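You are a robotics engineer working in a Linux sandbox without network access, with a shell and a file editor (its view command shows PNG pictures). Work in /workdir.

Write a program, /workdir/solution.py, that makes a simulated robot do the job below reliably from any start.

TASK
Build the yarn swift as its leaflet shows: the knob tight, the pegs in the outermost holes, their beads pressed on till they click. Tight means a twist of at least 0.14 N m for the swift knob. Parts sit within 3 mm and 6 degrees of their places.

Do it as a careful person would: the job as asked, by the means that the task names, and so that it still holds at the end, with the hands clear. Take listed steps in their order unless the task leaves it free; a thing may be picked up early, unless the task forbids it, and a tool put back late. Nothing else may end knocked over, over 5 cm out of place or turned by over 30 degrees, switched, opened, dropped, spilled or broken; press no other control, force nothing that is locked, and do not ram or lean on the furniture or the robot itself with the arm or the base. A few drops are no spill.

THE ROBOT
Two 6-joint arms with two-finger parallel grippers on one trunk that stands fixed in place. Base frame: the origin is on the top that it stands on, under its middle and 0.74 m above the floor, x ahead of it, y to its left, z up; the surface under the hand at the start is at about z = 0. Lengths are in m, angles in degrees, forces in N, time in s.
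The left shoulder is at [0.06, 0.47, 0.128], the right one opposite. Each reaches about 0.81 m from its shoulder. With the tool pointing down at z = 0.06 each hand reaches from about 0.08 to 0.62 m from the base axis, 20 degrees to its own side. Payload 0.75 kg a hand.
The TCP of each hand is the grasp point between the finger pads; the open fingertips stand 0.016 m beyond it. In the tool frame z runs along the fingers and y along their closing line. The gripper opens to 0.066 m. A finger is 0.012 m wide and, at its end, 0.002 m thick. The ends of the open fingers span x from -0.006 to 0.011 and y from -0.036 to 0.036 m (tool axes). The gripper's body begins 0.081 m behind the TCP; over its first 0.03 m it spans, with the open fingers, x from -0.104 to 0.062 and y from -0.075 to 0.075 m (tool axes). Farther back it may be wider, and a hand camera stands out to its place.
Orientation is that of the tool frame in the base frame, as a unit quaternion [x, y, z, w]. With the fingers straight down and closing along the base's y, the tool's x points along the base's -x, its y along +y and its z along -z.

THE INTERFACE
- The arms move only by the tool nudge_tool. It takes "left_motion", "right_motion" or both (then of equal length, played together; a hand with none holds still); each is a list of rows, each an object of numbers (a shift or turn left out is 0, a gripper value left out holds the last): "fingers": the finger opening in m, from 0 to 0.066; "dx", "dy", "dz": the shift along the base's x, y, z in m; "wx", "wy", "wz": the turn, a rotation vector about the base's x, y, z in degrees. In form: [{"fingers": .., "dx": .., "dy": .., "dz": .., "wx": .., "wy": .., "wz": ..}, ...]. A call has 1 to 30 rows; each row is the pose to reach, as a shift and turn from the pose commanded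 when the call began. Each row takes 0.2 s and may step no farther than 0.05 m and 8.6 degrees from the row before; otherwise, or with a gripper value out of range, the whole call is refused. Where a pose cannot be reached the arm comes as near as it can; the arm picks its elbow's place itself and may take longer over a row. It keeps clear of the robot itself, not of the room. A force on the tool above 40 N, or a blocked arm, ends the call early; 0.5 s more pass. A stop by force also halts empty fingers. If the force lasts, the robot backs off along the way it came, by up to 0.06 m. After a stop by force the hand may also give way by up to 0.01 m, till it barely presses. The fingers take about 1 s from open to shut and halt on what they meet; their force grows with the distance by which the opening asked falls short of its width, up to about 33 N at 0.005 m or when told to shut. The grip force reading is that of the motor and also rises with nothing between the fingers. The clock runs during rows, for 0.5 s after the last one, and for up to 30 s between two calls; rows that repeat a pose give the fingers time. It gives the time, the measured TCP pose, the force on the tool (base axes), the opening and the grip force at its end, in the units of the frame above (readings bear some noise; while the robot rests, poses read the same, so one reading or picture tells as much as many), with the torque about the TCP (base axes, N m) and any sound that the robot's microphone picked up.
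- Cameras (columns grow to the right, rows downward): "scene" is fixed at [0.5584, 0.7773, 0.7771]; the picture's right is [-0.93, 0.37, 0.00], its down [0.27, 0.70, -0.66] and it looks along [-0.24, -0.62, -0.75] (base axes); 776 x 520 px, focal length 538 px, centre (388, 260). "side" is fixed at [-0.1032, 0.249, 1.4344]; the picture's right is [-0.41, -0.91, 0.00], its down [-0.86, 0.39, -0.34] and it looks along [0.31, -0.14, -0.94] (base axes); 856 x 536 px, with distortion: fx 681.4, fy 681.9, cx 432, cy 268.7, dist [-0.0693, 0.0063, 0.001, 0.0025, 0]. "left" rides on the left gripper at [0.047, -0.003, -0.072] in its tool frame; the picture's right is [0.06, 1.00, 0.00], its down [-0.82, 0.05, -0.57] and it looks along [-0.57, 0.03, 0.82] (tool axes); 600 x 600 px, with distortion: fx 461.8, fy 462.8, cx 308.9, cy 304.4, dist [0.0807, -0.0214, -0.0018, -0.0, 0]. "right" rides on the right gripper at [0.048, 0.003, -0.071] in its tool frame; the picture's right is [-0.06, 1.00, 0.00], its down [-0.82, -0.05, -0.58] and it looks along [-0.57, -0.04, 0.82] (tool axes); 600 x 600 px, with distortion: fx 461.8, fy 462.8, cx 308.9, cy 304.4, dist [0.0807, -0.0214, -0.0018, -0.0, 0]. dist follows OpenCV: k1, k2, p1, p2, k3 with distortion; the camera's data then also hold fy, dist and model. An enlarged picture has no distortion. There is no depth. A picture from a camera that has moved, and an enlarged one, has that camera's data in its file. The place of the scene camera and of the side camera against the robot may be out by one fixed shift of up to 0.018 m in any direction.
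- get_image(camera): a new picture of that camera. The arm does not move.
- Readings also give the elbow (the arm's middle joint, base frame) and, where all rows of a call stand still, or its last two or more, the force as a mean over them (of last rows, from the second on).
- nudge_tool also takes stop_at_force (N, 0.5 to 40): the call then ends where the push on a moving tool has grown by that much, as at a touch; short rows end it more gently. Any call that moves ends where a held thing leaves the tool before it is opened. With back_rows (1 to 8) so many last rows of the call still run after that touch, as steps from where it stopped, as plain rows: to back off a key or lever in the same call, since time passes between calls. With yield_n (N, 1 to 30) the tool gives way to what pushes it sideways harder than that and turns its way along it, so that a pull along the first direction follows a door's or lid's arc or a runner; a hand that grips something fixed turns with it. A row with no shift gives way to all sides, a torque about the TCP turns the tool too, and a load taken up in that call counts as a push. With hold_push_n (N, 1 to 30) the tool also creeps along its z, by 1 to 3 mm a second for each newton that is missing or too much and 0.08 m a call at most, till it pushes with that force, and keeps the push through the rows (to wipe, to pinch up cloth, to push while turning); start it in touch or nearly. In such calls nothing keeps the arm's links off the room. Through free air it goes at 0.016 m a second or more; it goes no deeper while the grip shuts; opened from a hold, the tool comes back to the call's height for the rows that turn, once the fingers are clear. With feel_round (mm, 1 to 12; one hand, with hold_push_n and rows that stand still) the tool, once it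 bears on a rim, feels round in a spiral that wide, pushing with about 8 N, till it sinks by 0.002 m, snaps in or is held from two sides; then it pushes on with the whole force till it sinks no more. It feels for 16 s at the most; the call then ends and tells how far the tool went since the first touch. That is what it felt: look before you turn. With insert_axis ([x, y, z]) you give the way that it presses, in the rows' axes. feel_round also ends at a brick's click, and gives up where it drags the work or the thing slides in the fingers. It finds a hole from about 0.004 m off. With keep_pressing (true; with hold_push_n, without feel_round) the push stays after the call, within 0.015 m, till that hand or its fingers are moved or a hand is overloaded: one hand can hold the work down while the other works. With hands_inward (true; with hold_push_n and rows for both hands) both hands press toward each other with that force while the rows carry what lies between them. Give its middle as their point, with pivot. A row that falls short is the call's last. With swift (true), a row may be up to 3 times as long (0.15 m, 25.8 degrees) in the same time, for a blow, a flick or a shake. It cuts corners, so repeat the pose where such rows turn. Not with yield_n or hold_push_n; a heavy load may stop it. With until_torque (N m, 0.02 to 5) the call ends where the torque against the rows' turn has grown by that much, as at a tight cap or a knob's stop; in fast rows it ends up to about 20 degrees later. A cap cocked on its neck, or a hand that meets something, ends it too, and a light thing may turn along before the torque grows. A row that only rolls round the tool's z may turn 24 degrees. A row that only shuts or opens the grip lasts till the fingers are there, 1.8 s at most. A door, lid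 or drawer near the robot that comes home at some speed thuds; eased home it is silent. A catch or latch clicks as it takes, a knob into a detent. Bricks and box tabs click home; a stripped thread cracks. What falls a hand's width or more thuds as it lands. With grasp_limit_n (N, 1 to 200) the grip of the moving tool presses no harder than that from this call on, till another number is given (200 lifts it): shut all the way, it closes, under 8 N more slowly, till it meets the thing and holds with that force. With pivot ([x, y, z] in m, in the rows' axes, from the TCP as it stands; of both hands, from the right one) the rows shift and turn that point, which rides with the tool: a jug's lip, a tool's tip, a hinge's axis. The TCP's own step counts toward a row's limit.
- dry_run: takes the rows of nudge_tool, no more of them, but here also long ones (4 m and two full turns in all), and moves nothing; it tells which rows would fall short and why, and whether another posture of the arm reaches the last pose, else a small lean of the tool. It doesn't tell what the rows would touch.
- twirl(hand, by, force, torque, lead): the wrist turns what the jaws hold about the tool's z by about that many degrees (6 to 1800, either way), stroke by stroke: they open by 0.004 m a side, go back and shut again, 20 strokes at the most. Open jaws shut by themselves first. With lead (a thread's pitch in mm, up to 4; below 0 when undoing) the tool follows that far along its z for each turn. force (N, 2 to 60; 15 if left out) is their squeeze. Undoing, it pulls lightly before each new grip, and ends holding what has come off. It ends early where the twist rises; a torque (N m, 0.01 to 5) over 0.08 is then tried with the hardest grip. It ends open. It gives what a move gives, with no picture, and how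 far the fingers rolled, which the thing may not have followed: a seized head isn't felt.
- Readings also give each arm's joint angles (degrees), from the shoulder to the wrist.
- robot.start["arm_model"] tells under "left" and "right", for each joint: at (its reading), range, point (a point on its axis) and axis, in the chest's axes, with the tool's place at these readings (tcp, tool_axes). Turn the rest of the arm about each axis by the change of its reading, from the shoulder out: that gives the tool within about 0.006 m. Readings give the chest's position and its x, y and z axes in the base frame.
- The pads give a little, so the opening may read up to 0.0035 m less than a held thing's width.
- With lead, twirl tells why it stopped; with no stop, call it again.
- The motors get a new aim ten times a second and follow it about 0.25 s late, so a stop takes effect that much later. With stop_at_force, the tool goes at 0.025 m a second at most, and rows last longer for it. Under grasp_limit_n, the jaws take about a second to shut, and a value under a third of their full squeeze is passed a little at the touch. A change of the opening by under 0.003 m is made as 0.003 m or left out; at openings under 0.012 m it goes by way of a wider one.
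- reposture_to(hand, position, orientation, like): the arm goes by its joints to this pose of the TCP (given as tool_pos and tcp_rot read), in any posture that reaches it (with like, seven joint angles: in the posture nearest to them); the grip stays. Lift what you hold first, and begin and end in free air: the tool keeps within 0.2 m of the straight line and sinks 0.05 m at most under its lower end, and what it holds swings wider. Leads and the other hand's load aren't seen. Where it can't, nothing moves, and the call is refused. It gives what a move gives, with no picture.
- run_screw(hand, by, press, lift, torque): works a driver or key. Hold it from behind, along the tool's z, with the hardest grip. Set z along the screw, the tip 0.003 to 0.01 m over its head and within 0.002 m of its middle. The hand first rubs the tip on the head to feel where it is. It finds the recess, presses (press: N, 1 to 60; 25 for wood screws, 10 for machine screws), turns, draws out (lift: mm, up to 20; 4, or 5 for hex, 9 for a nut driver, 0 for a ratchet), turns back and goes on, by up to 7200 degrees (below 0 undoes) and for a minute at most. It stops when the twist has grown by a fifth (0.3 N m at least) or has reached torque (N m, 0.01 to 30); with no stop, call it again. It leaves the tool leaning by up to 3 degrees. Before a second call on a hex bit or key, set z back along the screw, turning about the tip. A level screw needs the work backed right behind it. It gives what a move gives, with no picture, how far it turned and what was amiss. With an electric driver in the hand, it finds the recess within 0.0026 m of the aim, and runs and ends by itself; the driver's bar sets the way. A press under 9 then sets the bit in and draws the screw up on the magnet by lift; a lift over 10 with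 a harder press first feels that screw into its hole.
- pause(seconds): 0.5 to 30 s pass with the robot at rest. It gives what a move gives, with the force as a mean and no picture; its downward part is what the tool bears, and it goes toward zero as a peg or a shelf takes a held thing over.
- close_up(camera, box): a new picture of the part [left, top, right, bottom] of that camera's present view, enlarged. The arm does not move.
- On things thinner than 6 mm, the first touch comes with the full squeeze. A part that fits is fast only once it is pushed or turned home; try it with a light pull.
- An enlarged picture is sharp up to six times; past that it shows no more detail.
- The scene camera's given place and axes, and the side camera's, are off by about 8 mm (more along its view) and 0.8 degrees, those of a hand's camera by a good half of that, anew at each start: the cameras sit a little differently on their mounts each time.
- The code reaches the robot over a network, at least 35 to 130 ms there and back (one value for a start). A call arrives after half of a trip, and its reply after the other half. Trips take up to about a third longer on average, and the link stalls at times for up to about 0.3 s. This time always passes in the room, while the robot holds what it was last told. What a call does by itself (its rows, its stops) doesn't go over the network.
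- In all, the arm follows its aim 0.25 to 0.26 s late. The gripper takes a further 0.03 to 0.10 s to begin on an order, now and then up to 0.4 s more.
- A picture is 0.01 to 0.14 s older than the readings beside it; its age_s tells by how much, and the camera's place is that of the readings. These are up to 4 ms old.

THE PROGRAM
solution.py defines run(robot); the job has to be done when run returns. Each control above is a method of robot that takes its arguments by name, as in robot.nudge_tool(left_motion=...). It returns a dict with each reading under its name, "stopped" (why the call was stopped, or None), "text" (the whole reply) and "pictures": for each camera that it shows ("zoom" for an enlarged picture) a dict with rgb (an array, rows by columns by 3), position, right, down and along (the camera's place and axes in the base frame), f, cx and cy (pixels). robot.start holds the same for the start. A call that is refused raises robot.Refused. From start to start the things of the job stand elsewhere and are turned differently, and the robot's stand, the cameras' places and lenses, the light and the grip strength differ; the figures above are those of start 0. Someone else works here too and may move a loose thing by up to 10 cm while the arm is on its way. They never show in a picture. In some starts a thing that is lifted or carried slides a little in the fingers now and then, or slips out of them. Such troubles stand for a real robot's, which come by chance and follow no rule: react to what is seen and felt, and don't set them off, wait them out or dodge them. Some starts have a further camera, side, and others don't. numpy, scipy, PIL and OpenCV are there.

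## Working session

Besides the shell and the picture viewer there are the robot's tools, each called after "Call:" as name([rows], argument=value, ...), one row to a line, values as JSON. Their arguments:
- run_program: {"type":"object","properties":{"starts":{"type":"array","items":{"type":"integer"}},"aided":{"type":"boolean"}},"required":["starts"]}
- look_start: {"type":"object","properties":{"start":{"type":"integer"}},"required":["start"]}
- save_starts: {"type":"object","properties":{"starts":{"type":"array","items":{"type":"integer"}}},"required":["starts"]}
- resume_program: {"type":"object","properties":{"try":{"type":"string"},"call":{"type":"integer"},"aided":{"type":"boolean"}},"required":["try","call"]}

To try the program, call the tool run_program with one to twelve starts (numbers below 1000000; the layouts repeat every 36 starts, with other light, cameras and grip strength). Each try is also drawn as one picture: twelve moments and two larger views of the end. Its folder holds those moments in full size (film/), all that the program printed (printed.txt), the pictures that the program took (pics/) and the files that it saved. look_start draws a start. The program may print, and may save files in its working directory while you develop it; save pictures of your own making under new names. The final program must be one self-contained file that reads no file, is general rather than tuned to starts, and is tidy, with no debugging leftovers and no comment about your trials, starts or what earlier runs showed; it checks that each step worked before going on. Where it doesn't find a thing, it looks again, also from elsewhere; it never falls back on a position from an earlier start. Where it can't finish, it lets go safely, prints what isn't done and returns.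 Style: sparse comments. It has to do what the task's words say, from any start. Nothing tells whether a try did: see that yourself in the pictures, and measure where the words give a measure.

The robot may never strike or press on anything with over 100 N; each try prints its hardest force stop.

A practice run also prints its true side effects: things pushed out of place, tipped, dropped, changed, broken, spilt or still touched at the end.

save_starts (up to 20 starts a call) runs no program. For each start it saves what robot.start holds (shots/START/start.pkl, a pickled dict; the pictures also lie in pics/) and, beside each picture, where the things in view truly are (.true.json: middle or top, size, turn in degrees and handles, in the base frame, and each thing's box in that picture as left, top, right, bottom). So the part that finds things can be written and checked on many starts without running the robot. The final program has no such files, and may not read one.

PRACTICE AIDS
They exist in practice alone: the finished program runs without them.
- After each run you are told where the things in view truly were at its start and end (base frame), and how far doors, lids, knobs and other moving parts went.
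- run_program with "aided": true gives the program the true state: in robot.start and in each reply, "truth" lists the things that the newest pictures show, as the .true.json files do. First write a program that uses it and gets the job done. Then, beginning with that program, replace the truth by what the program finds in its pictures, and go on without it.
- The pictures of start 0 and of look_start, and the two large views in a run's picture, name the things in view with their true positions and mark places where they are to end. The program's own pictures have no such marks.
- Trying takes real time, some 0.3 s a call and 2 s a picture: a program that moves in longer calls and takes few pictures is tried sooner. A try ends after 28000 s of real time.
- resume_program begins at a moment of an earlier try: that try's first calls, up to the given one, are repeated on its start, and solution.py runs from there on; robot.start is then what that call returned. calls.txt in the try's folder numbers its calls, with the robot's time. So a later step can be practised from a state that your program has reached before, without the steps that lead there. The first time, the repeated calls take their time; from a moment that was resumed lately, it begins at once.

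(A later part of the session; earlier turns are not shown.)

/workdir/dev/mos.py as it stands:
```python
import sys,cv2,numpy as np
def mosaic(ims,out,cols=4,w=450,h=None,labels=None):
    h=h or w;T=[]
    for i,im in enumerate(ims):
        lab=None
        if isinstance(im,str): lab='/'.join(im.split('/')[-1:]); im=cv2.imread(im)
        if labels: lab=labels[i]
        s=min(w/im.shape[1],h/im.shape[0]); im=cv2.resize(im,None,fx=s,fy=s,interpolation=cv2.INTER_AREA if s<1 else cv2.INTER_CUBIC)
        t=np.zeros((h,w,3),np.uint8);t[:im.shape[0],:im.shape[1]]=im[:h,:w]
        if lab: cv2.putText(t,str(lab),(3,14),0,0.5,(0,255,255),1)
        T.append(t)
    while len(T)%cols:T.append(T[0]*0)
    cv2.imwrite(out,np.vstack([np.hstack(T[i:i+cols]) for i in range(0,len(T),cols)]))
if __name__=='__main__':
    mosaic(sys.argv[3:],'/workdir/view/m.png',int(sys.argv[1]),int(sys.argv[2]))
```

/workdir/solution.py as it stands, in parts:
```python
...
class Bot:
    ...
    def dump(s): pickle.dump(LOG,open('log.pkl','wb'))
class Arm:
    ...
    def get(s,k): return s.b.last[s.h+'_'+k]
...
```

```bash
mkdir -p /workdir/src; cd /workdir; cat > src/a_arm.py <<'E'
"""Builds the yarn swift with two soft arms, guided by their hand cameras. Metres and degrees."""
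from collections import namedtuple

import cv2
import numpy as np
from scipy.optimize import least_squares
from scipy.spatial.transform import Rotation

UP = np.array([0., 0., 1.])
FLAT = np.array([1., 1., 0.])
OPEN = .066


class Failed(Exception):
    """A step did not work."""


def norm(v):
    return np.linalg.norm(v, axis=-1)


def unit(v):
    return v / np.maximum(norm(v), 1e-12)[..., None]


def wrap(angle, period=360):
    return (angle + period / 2) % period - period / 2


def heading(angle):
    return np.array([np.cos(np.radians(angle)), np.sin(np.radians(angle)), 0.])


def bearing(v):
    return np.degrees(np.arctan2(v[1], v[0]))


def rot_z(angle):
    c, s, _ = heading(angle)
    return np.array([[c, -s, 0], [s, c, 0], [0, 0, 1]])


def rot_y(angle):
    c, s, _ = heading(angle)
    return np.array([[c, 0, s], [0, 1, 0], [-s, 0, c]])


def turn(vector):
    return cv2.Rodrigues(np.radians(np.asarray(vector, float)))[0]


def turn_of(R):
    return Rotation.from_matrix(R).as_rotvec(degrees=True)


def tilt_of(R):
    return np.degrees(np.arccos(np.clip(R[2, 2], -1, 1)))


def tool_axes(azimuth, pitch=0.):
    """Fingers down, closing across the azimuth; a negative pitch points them along it."""
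    return rot_z(azimuth) @ rot_y(pitch) @ np.diag([-1., 1., -1.])


def camera_axes(picture):
    u, _, v = np.linalg.svd(np.array([picture['right'], picture['down'], picture['along']], float).T)
    return u @ v


class Link:
    """The robot, with its newest readings and what it has heard."""

    def __init__(self, robot):
        self.robot, self.readings, self.sounds = robot, robot.start, ''

    def call(self, name, **arguments):
        reply = getattr(self.robot, name)(**arguments)
        if 'left_tool_pos' in reply:
            self.readings = reply
        self.sounds += ' ' + str(reply.get('heard') or '')
        return reply


class Arm:
    UPPER, FORE, HAND = np.array([.0596, 0, .3]), .3, .1998
    LOW = np.array([-170, -90, 14, -165, 8, -170])
    HIGH = np.array([170, 68, 168, 165, 123, 170])
    FRICTION = np.array([.3, .55, .45, .2, .15, .33])
    # Spread of the errors: joint zeros, camera turn and shift, base shift and turn.
    ERRORS = np.r_[1.5, 1, 1, 4, 3, 4, [.4] * 3, [.004] * 3, [.006] * 3, [.5] * 3]

    def __init__(self, link, name):
        self.link, self.name = link, name
        start = link.readings
        model, picture = start['arm_model'][name], start['pictures'][name]
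        self.shoulder = np.add(start['chest position'], model['point'][1])
        self.side = 1 if name == 'right' else -1
        p, R = self.read_pose()
        self.mount = R.T @ (picture['position'] - p), R.T @ camera_axes(picture)
        self.errors = np.zeros(18)
        self.command = self.joints()
        self.load = None

    def read(self, key):
        return self.link.readings[f'{self.name}_{key}']

    def read_pose(self):
        return np.array(self.read('tool_pos')), Rotation.from_quat(self.read('tcp_rot')).as_matrix()

    def chain(self, q):
        """Nominal elbow, wrist, TCP and tool axes."""
        R = rot_z(q[0]) @ rot_y(q[1])
        elbow = self.shoulder + R @ self.UPPER
        R = R @ rot_y(q[2])
        wrist = elbow + R[:, 2] * self.FORE
        R = R @ rot_z(q[3]) @ rot_y(q[4]) @ rot_z(q[5])
        return elbow, wrist, wrist + R[:, 2] * self.HAND, R

    def unchain(self, p, R):
        w = p - R[:, 2] * self.HAND - self.shoulder
        upper, bend = norm(self.UPPER), np.arctan2(self.UPPER[0], self.UPPER[2])
        e = np.arccos(np.clip((w @ w - upper ** 2 - self.FORE ** 2) / (2 * upper * self.FORE), -1, 1))
        lift = np.arctan2(norm(w[:2]), w[2]) - np.arctan2(self.FORE * np.sin(e), upper + self.FORE * np.cos(e))
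        q = np.degrees([np.arctan2(w[1], w[0]), lift - bend, e + bend])
        M = (rot_z(q[0]) @ rot_y(q[1] + q[2])).T @ R
        return np.r_[q, bearing(M[:, 2]), tilt_of(M), bearing(M[2] * [-1, 1, 1])]

    def joints(self):
        return self.unchain(*self.read_pose())

    def pose(self, q=None, errors=None):
        """The true TCP and tool axes at these joint readings."""
        e = self.errors if errors is None else errors
        p, R = self.chain((self.joints() if q is None else q) + e[:6])[2:]
        B = turn(e[15:])
        return B @ (p - self.shoulder) + self.shoulder + e[12:15], B @ R

    def camera(self, q, errors=None):
        e = self.errors if errors is None else errors
        p, R = self.pose(q, e)
        return p + R @ (self.mount[0] + e[9:12]), R @ turn(e[6:9]) @ self.mount[1]

    def solve(self, p, R):
        e = self.errors
        B = turn(e[15:])
        return self.unchain(B.T @ (p - self.shoulder - e[12:15]) + self.shoulder, B.T @ R) - e[:6]

    def slack(self, q):
        return min((q - self.LOW).min(), (self.HIGH - q).min())

    def point(self, offset, q=None):
        p, R = self.pose(q)
        return p + R @ offset

    def rates(self, offset):
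        """How a point of the hand moves per degree of each joint."""
        q = self.joints()
        return np.array([self.point(offset, q + d) - self.point(offset, q - d) for d in np.eye(6) / 2]).T

    def sag(self, q):
        return np.array([0, 2 * norm((self.chain(q)[1] - self.shoulder)[:2]), .5, 0, 0, 0])

    def play(self, commands, fingers=None, **options):
        """Sends joint commands as rows; returns why the motion was stopped, if it was."""
        for first in range(0, len(commands), 30):
            p0, R0 = self.chain(self.command)[2:]
            rows = []
            for q in commands[first:first + 30]:
                p, R = self.chain(q)[2:]
                rows.append(dict(zip(('dx', 'dy', 'dz', 'wx', 'wy', 'wz'), np.r_[p - p0, turn_of(R @ R0.T)].tolist())))
                if fingers is not None:
                    rows[-1]['fingers'] = float(np.clip(fingers, 0, OPEN))
            stopped = self.link.call('nudge_tool', **{self.name + '_motion': rows}, **options)['stopped']
            self.command = self.joints() if stopped else q.copy()
            if stopped:
                return stopped
        return None

    def ramp(self, goal, rows, **options):
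        return self.play(list(np.linspace(self.command, goal, rows + 1)[1:]), **options)

    def grip(self, opening):
        self.play([self.command], opening)
        return self.read('finger_gap')

    def sync(self):
        """Ties the commanded pose to the measured one; only in free air."""
        q = self.joints()
        q = q - self.sag(q)
        p, R = self.chain(q)[2:]
        try:
            self.link.call('reposture_to', hand=self.name, position=p.tolist(),
                           orientation=Rotation.from_matrix(R).as_quat().tolist())
            self.command = q
        except self.link.robot.Refused:
            pass

    def line(self, q, p, R=None):
        """Joints along the straight way from the joints q to a pose."""
        p0, R0 = self.pose(q)
        w = turn_of(R @ R0.T) if R is not None else np.zeros(3)
        n = int(max(norm(p - p0) / .012, norm(w) / 4)) + 1
        way = [self.solve(p0 + (p - p0) * t, turn(w * t) @ R0) for t in np.arange(1, n + 1) / n]
        return [q] + [np.clip(s, self.LOW - 2, self.HIGH + 2) for s in way]

    def follow(self, legs, speed=.035, fingers=None):
        """Runs through legs of joint waypoints, leading each joint by its friction and sag."""
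        rows = [legs[0][0]]
        for leg in legs:
            leg = np.array(leg)
            poses = [self.chain(q)[2:] for q in leg]
            steps = [max(norm(b[0] - a[0]) / speed, tilt_between(a[1], b[1]) / 7, abs(d).max() / 7, 1e-6)
                     for a, b, d in zip(poses, poses[1:], np.diff(leg, axis=0))]
            gone = np.r_[0, np.cumsum(steps)]
            n = int(gone[-1] + 1.7)
            marks = np.minimum(np.arange(1, n + 1) / (n - .7), 1) * gone[-1]
            rows += list(np.array([np.interp(marks, gone, joint) for joint in leg.T]).T)
        lead = self.command + self.sag(rows[0]) - rows[0]
        commands = [self.command]
        for a, b in zip(rows, rows[1:]):
            lead = np.clip(lead + 4 * (b - a), -self.FRICTION, self.FRICTION)
            commands += self.bridge(commands[-1], b + lead - self.sag(b))
        stopped = self.play(commands[1:], fingers)
        if stopped:
            raise Failed(f'the {self.name} arm was stopped: {stopped}')

    def bridge(self, a, b):
        """Rows from one command to the next within the limits of a step."""
        (p0, R0), (p1, R1) = self.chain(a)[2:], self.chain(b)[2:]
        n = int(max(norm(p1 - p0) / .046, tilt_between(R0, R1) / 8.2)) + 1
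        return list(np.linspace(a, b, n + 1)[1:])

    def move(self, p, R=None, speed=.012, fingers=None):
        self.follow([self.line(self.joints(), np.asarray(p, float), R)], speed, fingers)

    def rise(self, height, speed=.02):
        self.move(self.pose()[0] + height * UP, speed=speed)


def tilt_between(A, B):
    return np.degrees(np.arccos(np.clip((np.sum(A * B) - 1) / 2, -1, 1)))

E
cat > dev/dbg.py <<'E'


# ---------------- debug tail ----------------
import pickle, time, traceback
np.set_printoptions(precision=4, suppress=True, linewidth=200)
LOG = []
def _strip(r):
    d = {k: v for k, v in r.items() if k != 'pictures'}
    d['pictures'] = {c: {k: v for k, v in p.items() if k != 'rgb'} for c, p in r.get('pictures', {}).items()}
    return d
TAG = ['']
class Spy:
    def __init__(s, robot):
        s.r = robot; s.start = robot.start; s.Refused = robot.Refused; s.truth = robot.start.get('truth'); s.n = 0
        LOG.append(('start', {}, _strip(robot.start), ''))
    def __getattr__(s, name):
        def f(**kw):
            import sys
            fr = sys._getframe(1); st = []
            while fr and len(st) < 9:
                st.append(fr.f_code.co_name); fr = fr.f_back
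            r = getattr(s.r, name)(**kw); s.n += 1
            if 'truth' in r: s.truth = r['truth']
            d = _strip(r); d['n'] = s.n; d['stack'] = st
            LOG.append((name, kw, d, TAG[0])); return r
        return f
_run = run
def run(robot):
    global SPY
    SPY = Spy(robot); t = time.process_time()
    try: _run(SPY)
    except Exception: print(traceback.format_exc()[-1500:])
    finally:
        pickle.dump(LOG, open('log.pkl', 'wb')); print('cpu %.0f s, %d calls, %d pictures' % (time.process_time() - t, SPY.n, sum(bool(l[2]['pictures']) for l in LOG[1:])))
E
cat > dev/s1.py <<'E'
def run(robot):
    link=Link(robot);L,R=Arm(link,'left'),Arm(link,'right')
    def goq(A,q):
        q0=A.joints();A.follow([list(np.linspace(q0,q,12))],.04,OPEN)
    def stand(A,th,r,z,rel,pitch):
        return A.solve(A.shoulder*FLAT+r*heading(th*A.side)+z*UP,tool_axes((th+rel)*A.side,pitch))
    def look(A,X,rel,pitch,dist):
        best=None;th=bearing(X-A.shoulder)
        for r in range(-150,151,15):
            for pt in range(-40,21,10):
                for d in(.22,.26,.3,.34,.38):
                    Rt=tool_axes(th+r*A.side,pt);p=X-Rt@(A.mount[0]+d*np.array([-np.sin(.36),0,np.cos(.36)]));q=A.solve(p,Rt)
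                    if A.slack(q)<3 or p[2]<.19 or p[0]>.46 or p[0]<.08:continue
                    c=abs(r-rel)/30+abs(pt-pitch)/15+abs(d-dist)/.08
                    if best is None or c<best[0]:best=c,q,(r,pt,d)
        return best[1]
    for A in(L,R):A.sync()
    for A in(L,R):goq(A,stand(A,10,.2,.3,0,0))
    F=None
    for A in(R,L):
        for v in[(10,.16,.3,0,0),(68,.16,.3,0,0),(86,.28,.3,0,-8),(55,.27,.32,0,-15),(22,.3,.3,0,-8)]:
            goq(A,stand(A,*v));TAG[0]='survey';link.call('get_image',camera=A.name)
            for t in robot.truth:
                if t['name']=='swift foot':F=np.array(t['centre'])*FLAT
        for v in[(-60,-10,.3),(0,-35,.36),(60,-20,.26),(110,10,.3),(0,5,.26)]:
            goq(A,look(A,F,*v));TAG[0]='foot';link.call('get_image',camera=A.name)
        goq(A,stand(A,10,.2,.3,0,0))
E
cat src/a_arm.py dev/s1.py dev/dbg.py > solution.py
```

```text
(no output)
```

Call:
run_program(starts=[1,3], aided=true)

```text
start 1: the program ran to its end; ended at 61 s after 46 calls; force stops 0; side effects: none; picture: runs/024_start1/film.png
truly, at the start (base frame, m): swift foot middle [0.252, 0.006, 0.059], turned 89.0 degrees; turned column middle [0.406, -0.078, 0.025], turned -20.0 degrees; bearing ring middle [0.288, -0.284, 0.005], turned 8.0 degrees; brass collar middle [0.253, -0.229, 0.005], turned 179.0 degrees; teal swift arm middle [0.296, 0.134, 0.008], turned 180.0 degrees; orange swift arm middle [0.153, 0.296, 0.008], turned -20.0 degrees; swift peg middle [0.412, -0.211, 0.054], turned -90.0 degrees; swift peg middle [0.412, -0.261, 0.054], turned -90.0 degrees; swift peg middle [0.412, -0.311, 0.054], turned -90.0 degrees; swift peg middle [0.412, -0.361, 0.054], turned -90.0 degrees; swift knob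 middle [0.257, -0.133, 0.01], turned -53.0 degrees; peg bead middle [0.267, -0.345, 0.012], turned -6.0 degrees; peg bead middle [0.58, -0.272, 0.012], turned -42.0 degrees; peg bead middle [0.148, -0.345, 0.012], turned 131.0 degrees; peg bead middle [0.314, -0.221, 0.012], turned -97.0 degrees; black two-by-two sloped brick middle [0.348, 0.491, 0.012], turned 89.0 degrees
truly, at the end (base frame, m): swift foot middle [0.252, 0.006, 0.059], turned 89.0 degrees; turned column middle [0.406, -0.078, 0.025], turned -20.0 degrees; bearing ring middle [0.288, -0.284, 0.005], turned 8.0 degrees; brass collar middle [0.253, -0.229, 0.005], turned 179.0 degrees; teal swift arm middle [0.296, 0.134, 0.008], turned 180.0 degrees; orange swift arm middle [0.153, 0.296, 0.008], turned -20.0 degrees; swift peg middle [0.412, -0.211, 0.054], turned -90.0 degrees; swift peg middle [0.412, -0.261, 0.054], turned -90.0 degrees; swift peg middle [0.412, -0.311, 0.054], turned -90.0 degrees; swift peg middle [0.412, -0.361, 0.054], turned -90.0 degrees; swift knob middle [0.257, -0.133, 0.01], turned -53.0 degrees; peg bead middle [0.267, -0.345, 0.012], turned -6.0 degrees; peg bead middle [0.58, -0.272, 0.012], turned -42.0 degrees; peg bead middle [0.148, -0.345, 0.012], turned 131.0 degrees; peg bead middle [0.314, -0.221, 0.012], turned -97.0 degrees; yellow round brick middle [0.216, 0.503, 0.012], turned -86.0 degrees
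cpu 1 s, 46 calls, 20 pictures

start 3: the program ran to its end; ended at 61 s after 46 calls; force stops 0; side effects: none; picture: runs/024_start3/film.png
truly, at the start (base frame, m): swift foot middle [0.406, 0.052, 0.059], turned -163.0 degrees; turned column middle [0.263, -0.01, 0.025], turned -38.0 degrees; bearing ring middle [0.48, -0.274, 0.005], turned 49.0 degrees; brass collar middle [0.388, -0.086, 0.005], turned 141.0 degrees; teal swift arm middle [0.368, 0.174, 0.008], turned -3.0 degrees; orange swift arm middle [0.271, 0.347, 0.008], turned 1.0 degrees; swift peg middle [0.41, -0.175, 0.054], turned -90.0 degrees; swift peg middle [0.41, -0.225, 0.054], turned -90.0 degrees; swift peg middle [0.41, -0.275, 0.054], turned -90.0 degrees; swift peg middle [0.41, -0.325, 0.054], turned -90.0 degrees; swift knob middle [0.318, -0.482, 0.01], turned 179.0 degrees; peg bead middle [0.29, -0.317, 0.012], turned -125.0 degrees; peg bead middle [0.391, -0.387, 0.012], turned -29.0 degrees; peg bead middle [0.296, -0.088, 0.012], turned -75.0 degrees; peg bead middle [0.276, -0.221, 0.012], turned 133.0 degrees; white two-by-two brick middle [0.416, 0.455, 0.012], turned 87.0 degrees
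truly, at the end (base frame, m): swift foot middle [0.406, 0.052, 0.059], turned -163.0 degrees; turned column middle [0.263, -0.01, 0.025], turned -38.0 degrees; bearing ring middle [0.48, -0.274, 0.005], turned 49.0 degrees; brass collar middle [0.388, -0.086, 0.005], turned 141.0 degrees; teal swift arm middle [0.368, 0.174, 0.008], turned -3.0 degrees; orange swift arm middle [0.271, 0.347, 0.008], turned 1.0 degrees; swift peg middle [0.41, -0.175, 0.054], turned -90.0 degrees; swift peg middle [0.41, -0.225, 0.054], turned -90.0 degrees; swift peg middle [0.41, -0.275, 0.054], turned -90.0 degrees; swift peg middle [0.41, -0.325, 0.054], turned -90.0 degrees; swift knob middle [0.318, -0.482, 0.01], turned 179.0 degrees; peg bead middle [0.29, -0.317, 0.012], turned -125.0 degrees; peg bead middle [0.391, -0.387, 0.012], turned -29.0 degrees; peg bead middle [0.296, -0.088, 0.012], turned -75.0 degrees; peg bead middle [0.276, -0.221, 0.012], turned 133.0 degrees; yellow round brick middle [0.216, 0.503, 0.012], turned -86.0 degrees
cpu 1 s, 46 calls, 20 pictures
```

```bash
cd /workdir; ls -la --time-style=full-iso runs/024*/pics | sed -n '4,8p;$p'; ls -la --time-style=full-iso runs/025*/pics | sed -n '4,8p;$p'
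```

```text
drwxr-xr-x 4 agent agent   4096 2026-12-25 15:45:28.270070831 +0000 ..
-rw-r--r-- 1 agent agent    272 1970-01-01 00:00:00.000000000 +0000 000_left.json
-rw-r--r-- 1 agent agent 485494 1970-01-01 00:00:00.000000000 +0000 000_left.png
-rw-r--r-- 1 agent agent    277 1970-01-01 00:00:00.000000000 +0000 000_right.json
-rw-r--r-- 1 agent agent 479805 1970-01-01 00:00:00.000000000 +0000 000_right.png
-rw-r--r-- 1 agent agent 432928 1970-01-01 00:00:00.000000000 +0000 054_left.pngls: cannot access 'runs/025*/pics': No such file or directory
```

```bash
cd /workdir; python3 dev/mos.py 5 380 $(ls runs/024_start3/pics/*.png | grep -v /000_)
```

```text
(no output)
```

View /workdir/view/m.png

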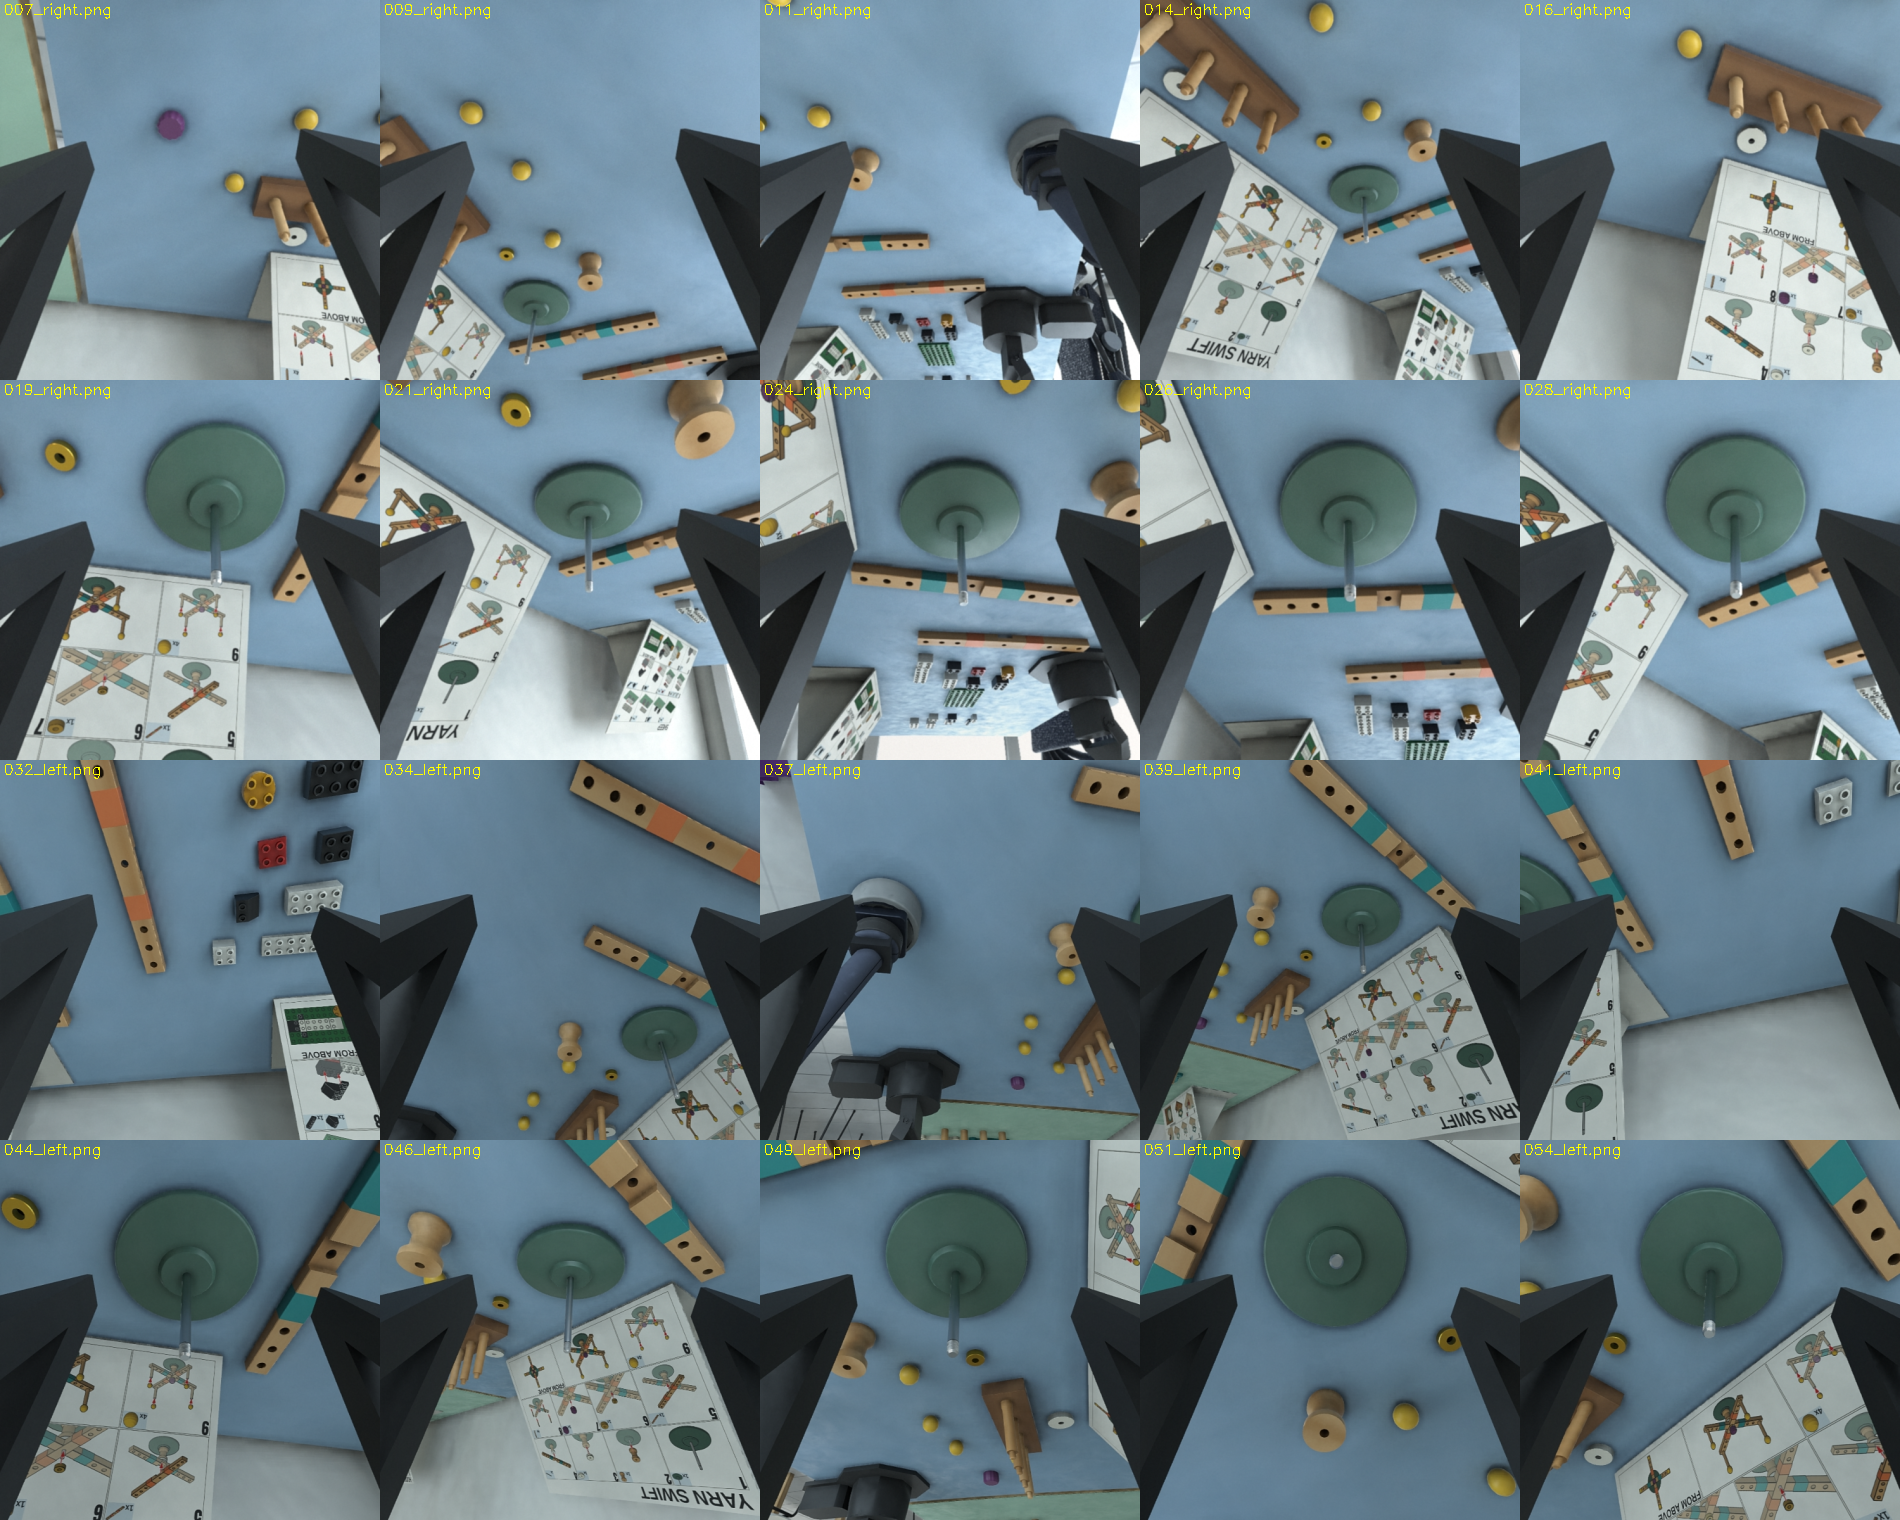

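```bash
cd /workdir; python3 - <<'E'
import cv2,numpy as np
for s in range(40):
    o=[]
    for c in('left','right'):
        im=cv2.imread(f'shots/{s}/pics/000_{c}.png')[:200,:,::-1].reshape(-1,3).astype(float)
        m=im[:,2]>im[:,0]*1.05
        o.append(np.median(im[m],0).astype(int).tolist() if m.mean()>.1 else None)
    print(s,*o,end=' | ' if s%2==0 else '\n')
E
```

```text
0 [105, 122, 136] [105, 126, 143] | 1 [121, 155, 190] [113, 144, 178]
2 [88, 105, 114] [94, 107, 113] | 3 [85, 111, 127] [114, 144, 166]
4 [92, 113, 129] [105, 126, 140] | 5 [100, 121, 133] [103, 134, 156]
6 [124, 151, 178] [127, 150, 169] | 7 [130, 146, 165] [103, 125, 144]
8 [126, 151, 170] [133, 157, 176] | 9 [145, 183, 206] [121, 146, 168]
10 [132, 153, 170] [163, 192, 213] | 11 [77, 90, 98] [90, 106, 117]
12 [147, 177, 204] [126, 154, 177] | 13 [99, 124, 141] [107, 132, 149]
14 [129, 153, 166] [126, 156, 179] | 15 [85, 108, 124] [118, 143, 157]
16 [140, 163, 191] [126, 151, 178] | 17 [90, 120, 143] [145, 175, 197]
18 [138, 165, 187] [160, 184, 210] | 19 [141, 164, 183] [133, 159, 179]
20 [125, 153, 172] [95, 117, 132] | 21 [109, 131, 148] [114, 137, 153]
22 [96, 104, 117] [113, 134, 159] | 23 [96, 116, 129] [135, 144, 152]
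24 [118, 139, 160] [134, 151, 166] | 25 [131, 153, 177] [114, 133, 151]
26 [108, 132, 153] [102, 124, 138] | 27 [144, 168, 194] [123, 162, 197]
28 [121, 146, 166] [110, 130, 147] | 29 [120, 148, 165] [100, 122, 138]
30 [95, 118, 138] [94, 115, 133] | 31 [122, 148, 162] [133, 158, 172]
32 [87, 109, 125] [102, 133, 156] | 33 [93, 115, 129] [104, 127, 146]
34 [118, 140, 151] [99, 120, 129] | 35 [97, 124, 144] [131, 160, 179]
36 [133, 168, 198] [124, 155, 189] | 37 [135, 149, 160] [134, 157, 173]
38 [115, 143, 168] [91, 113, 131] | 39 [119, 144, 159] [114, 135, 147]
```

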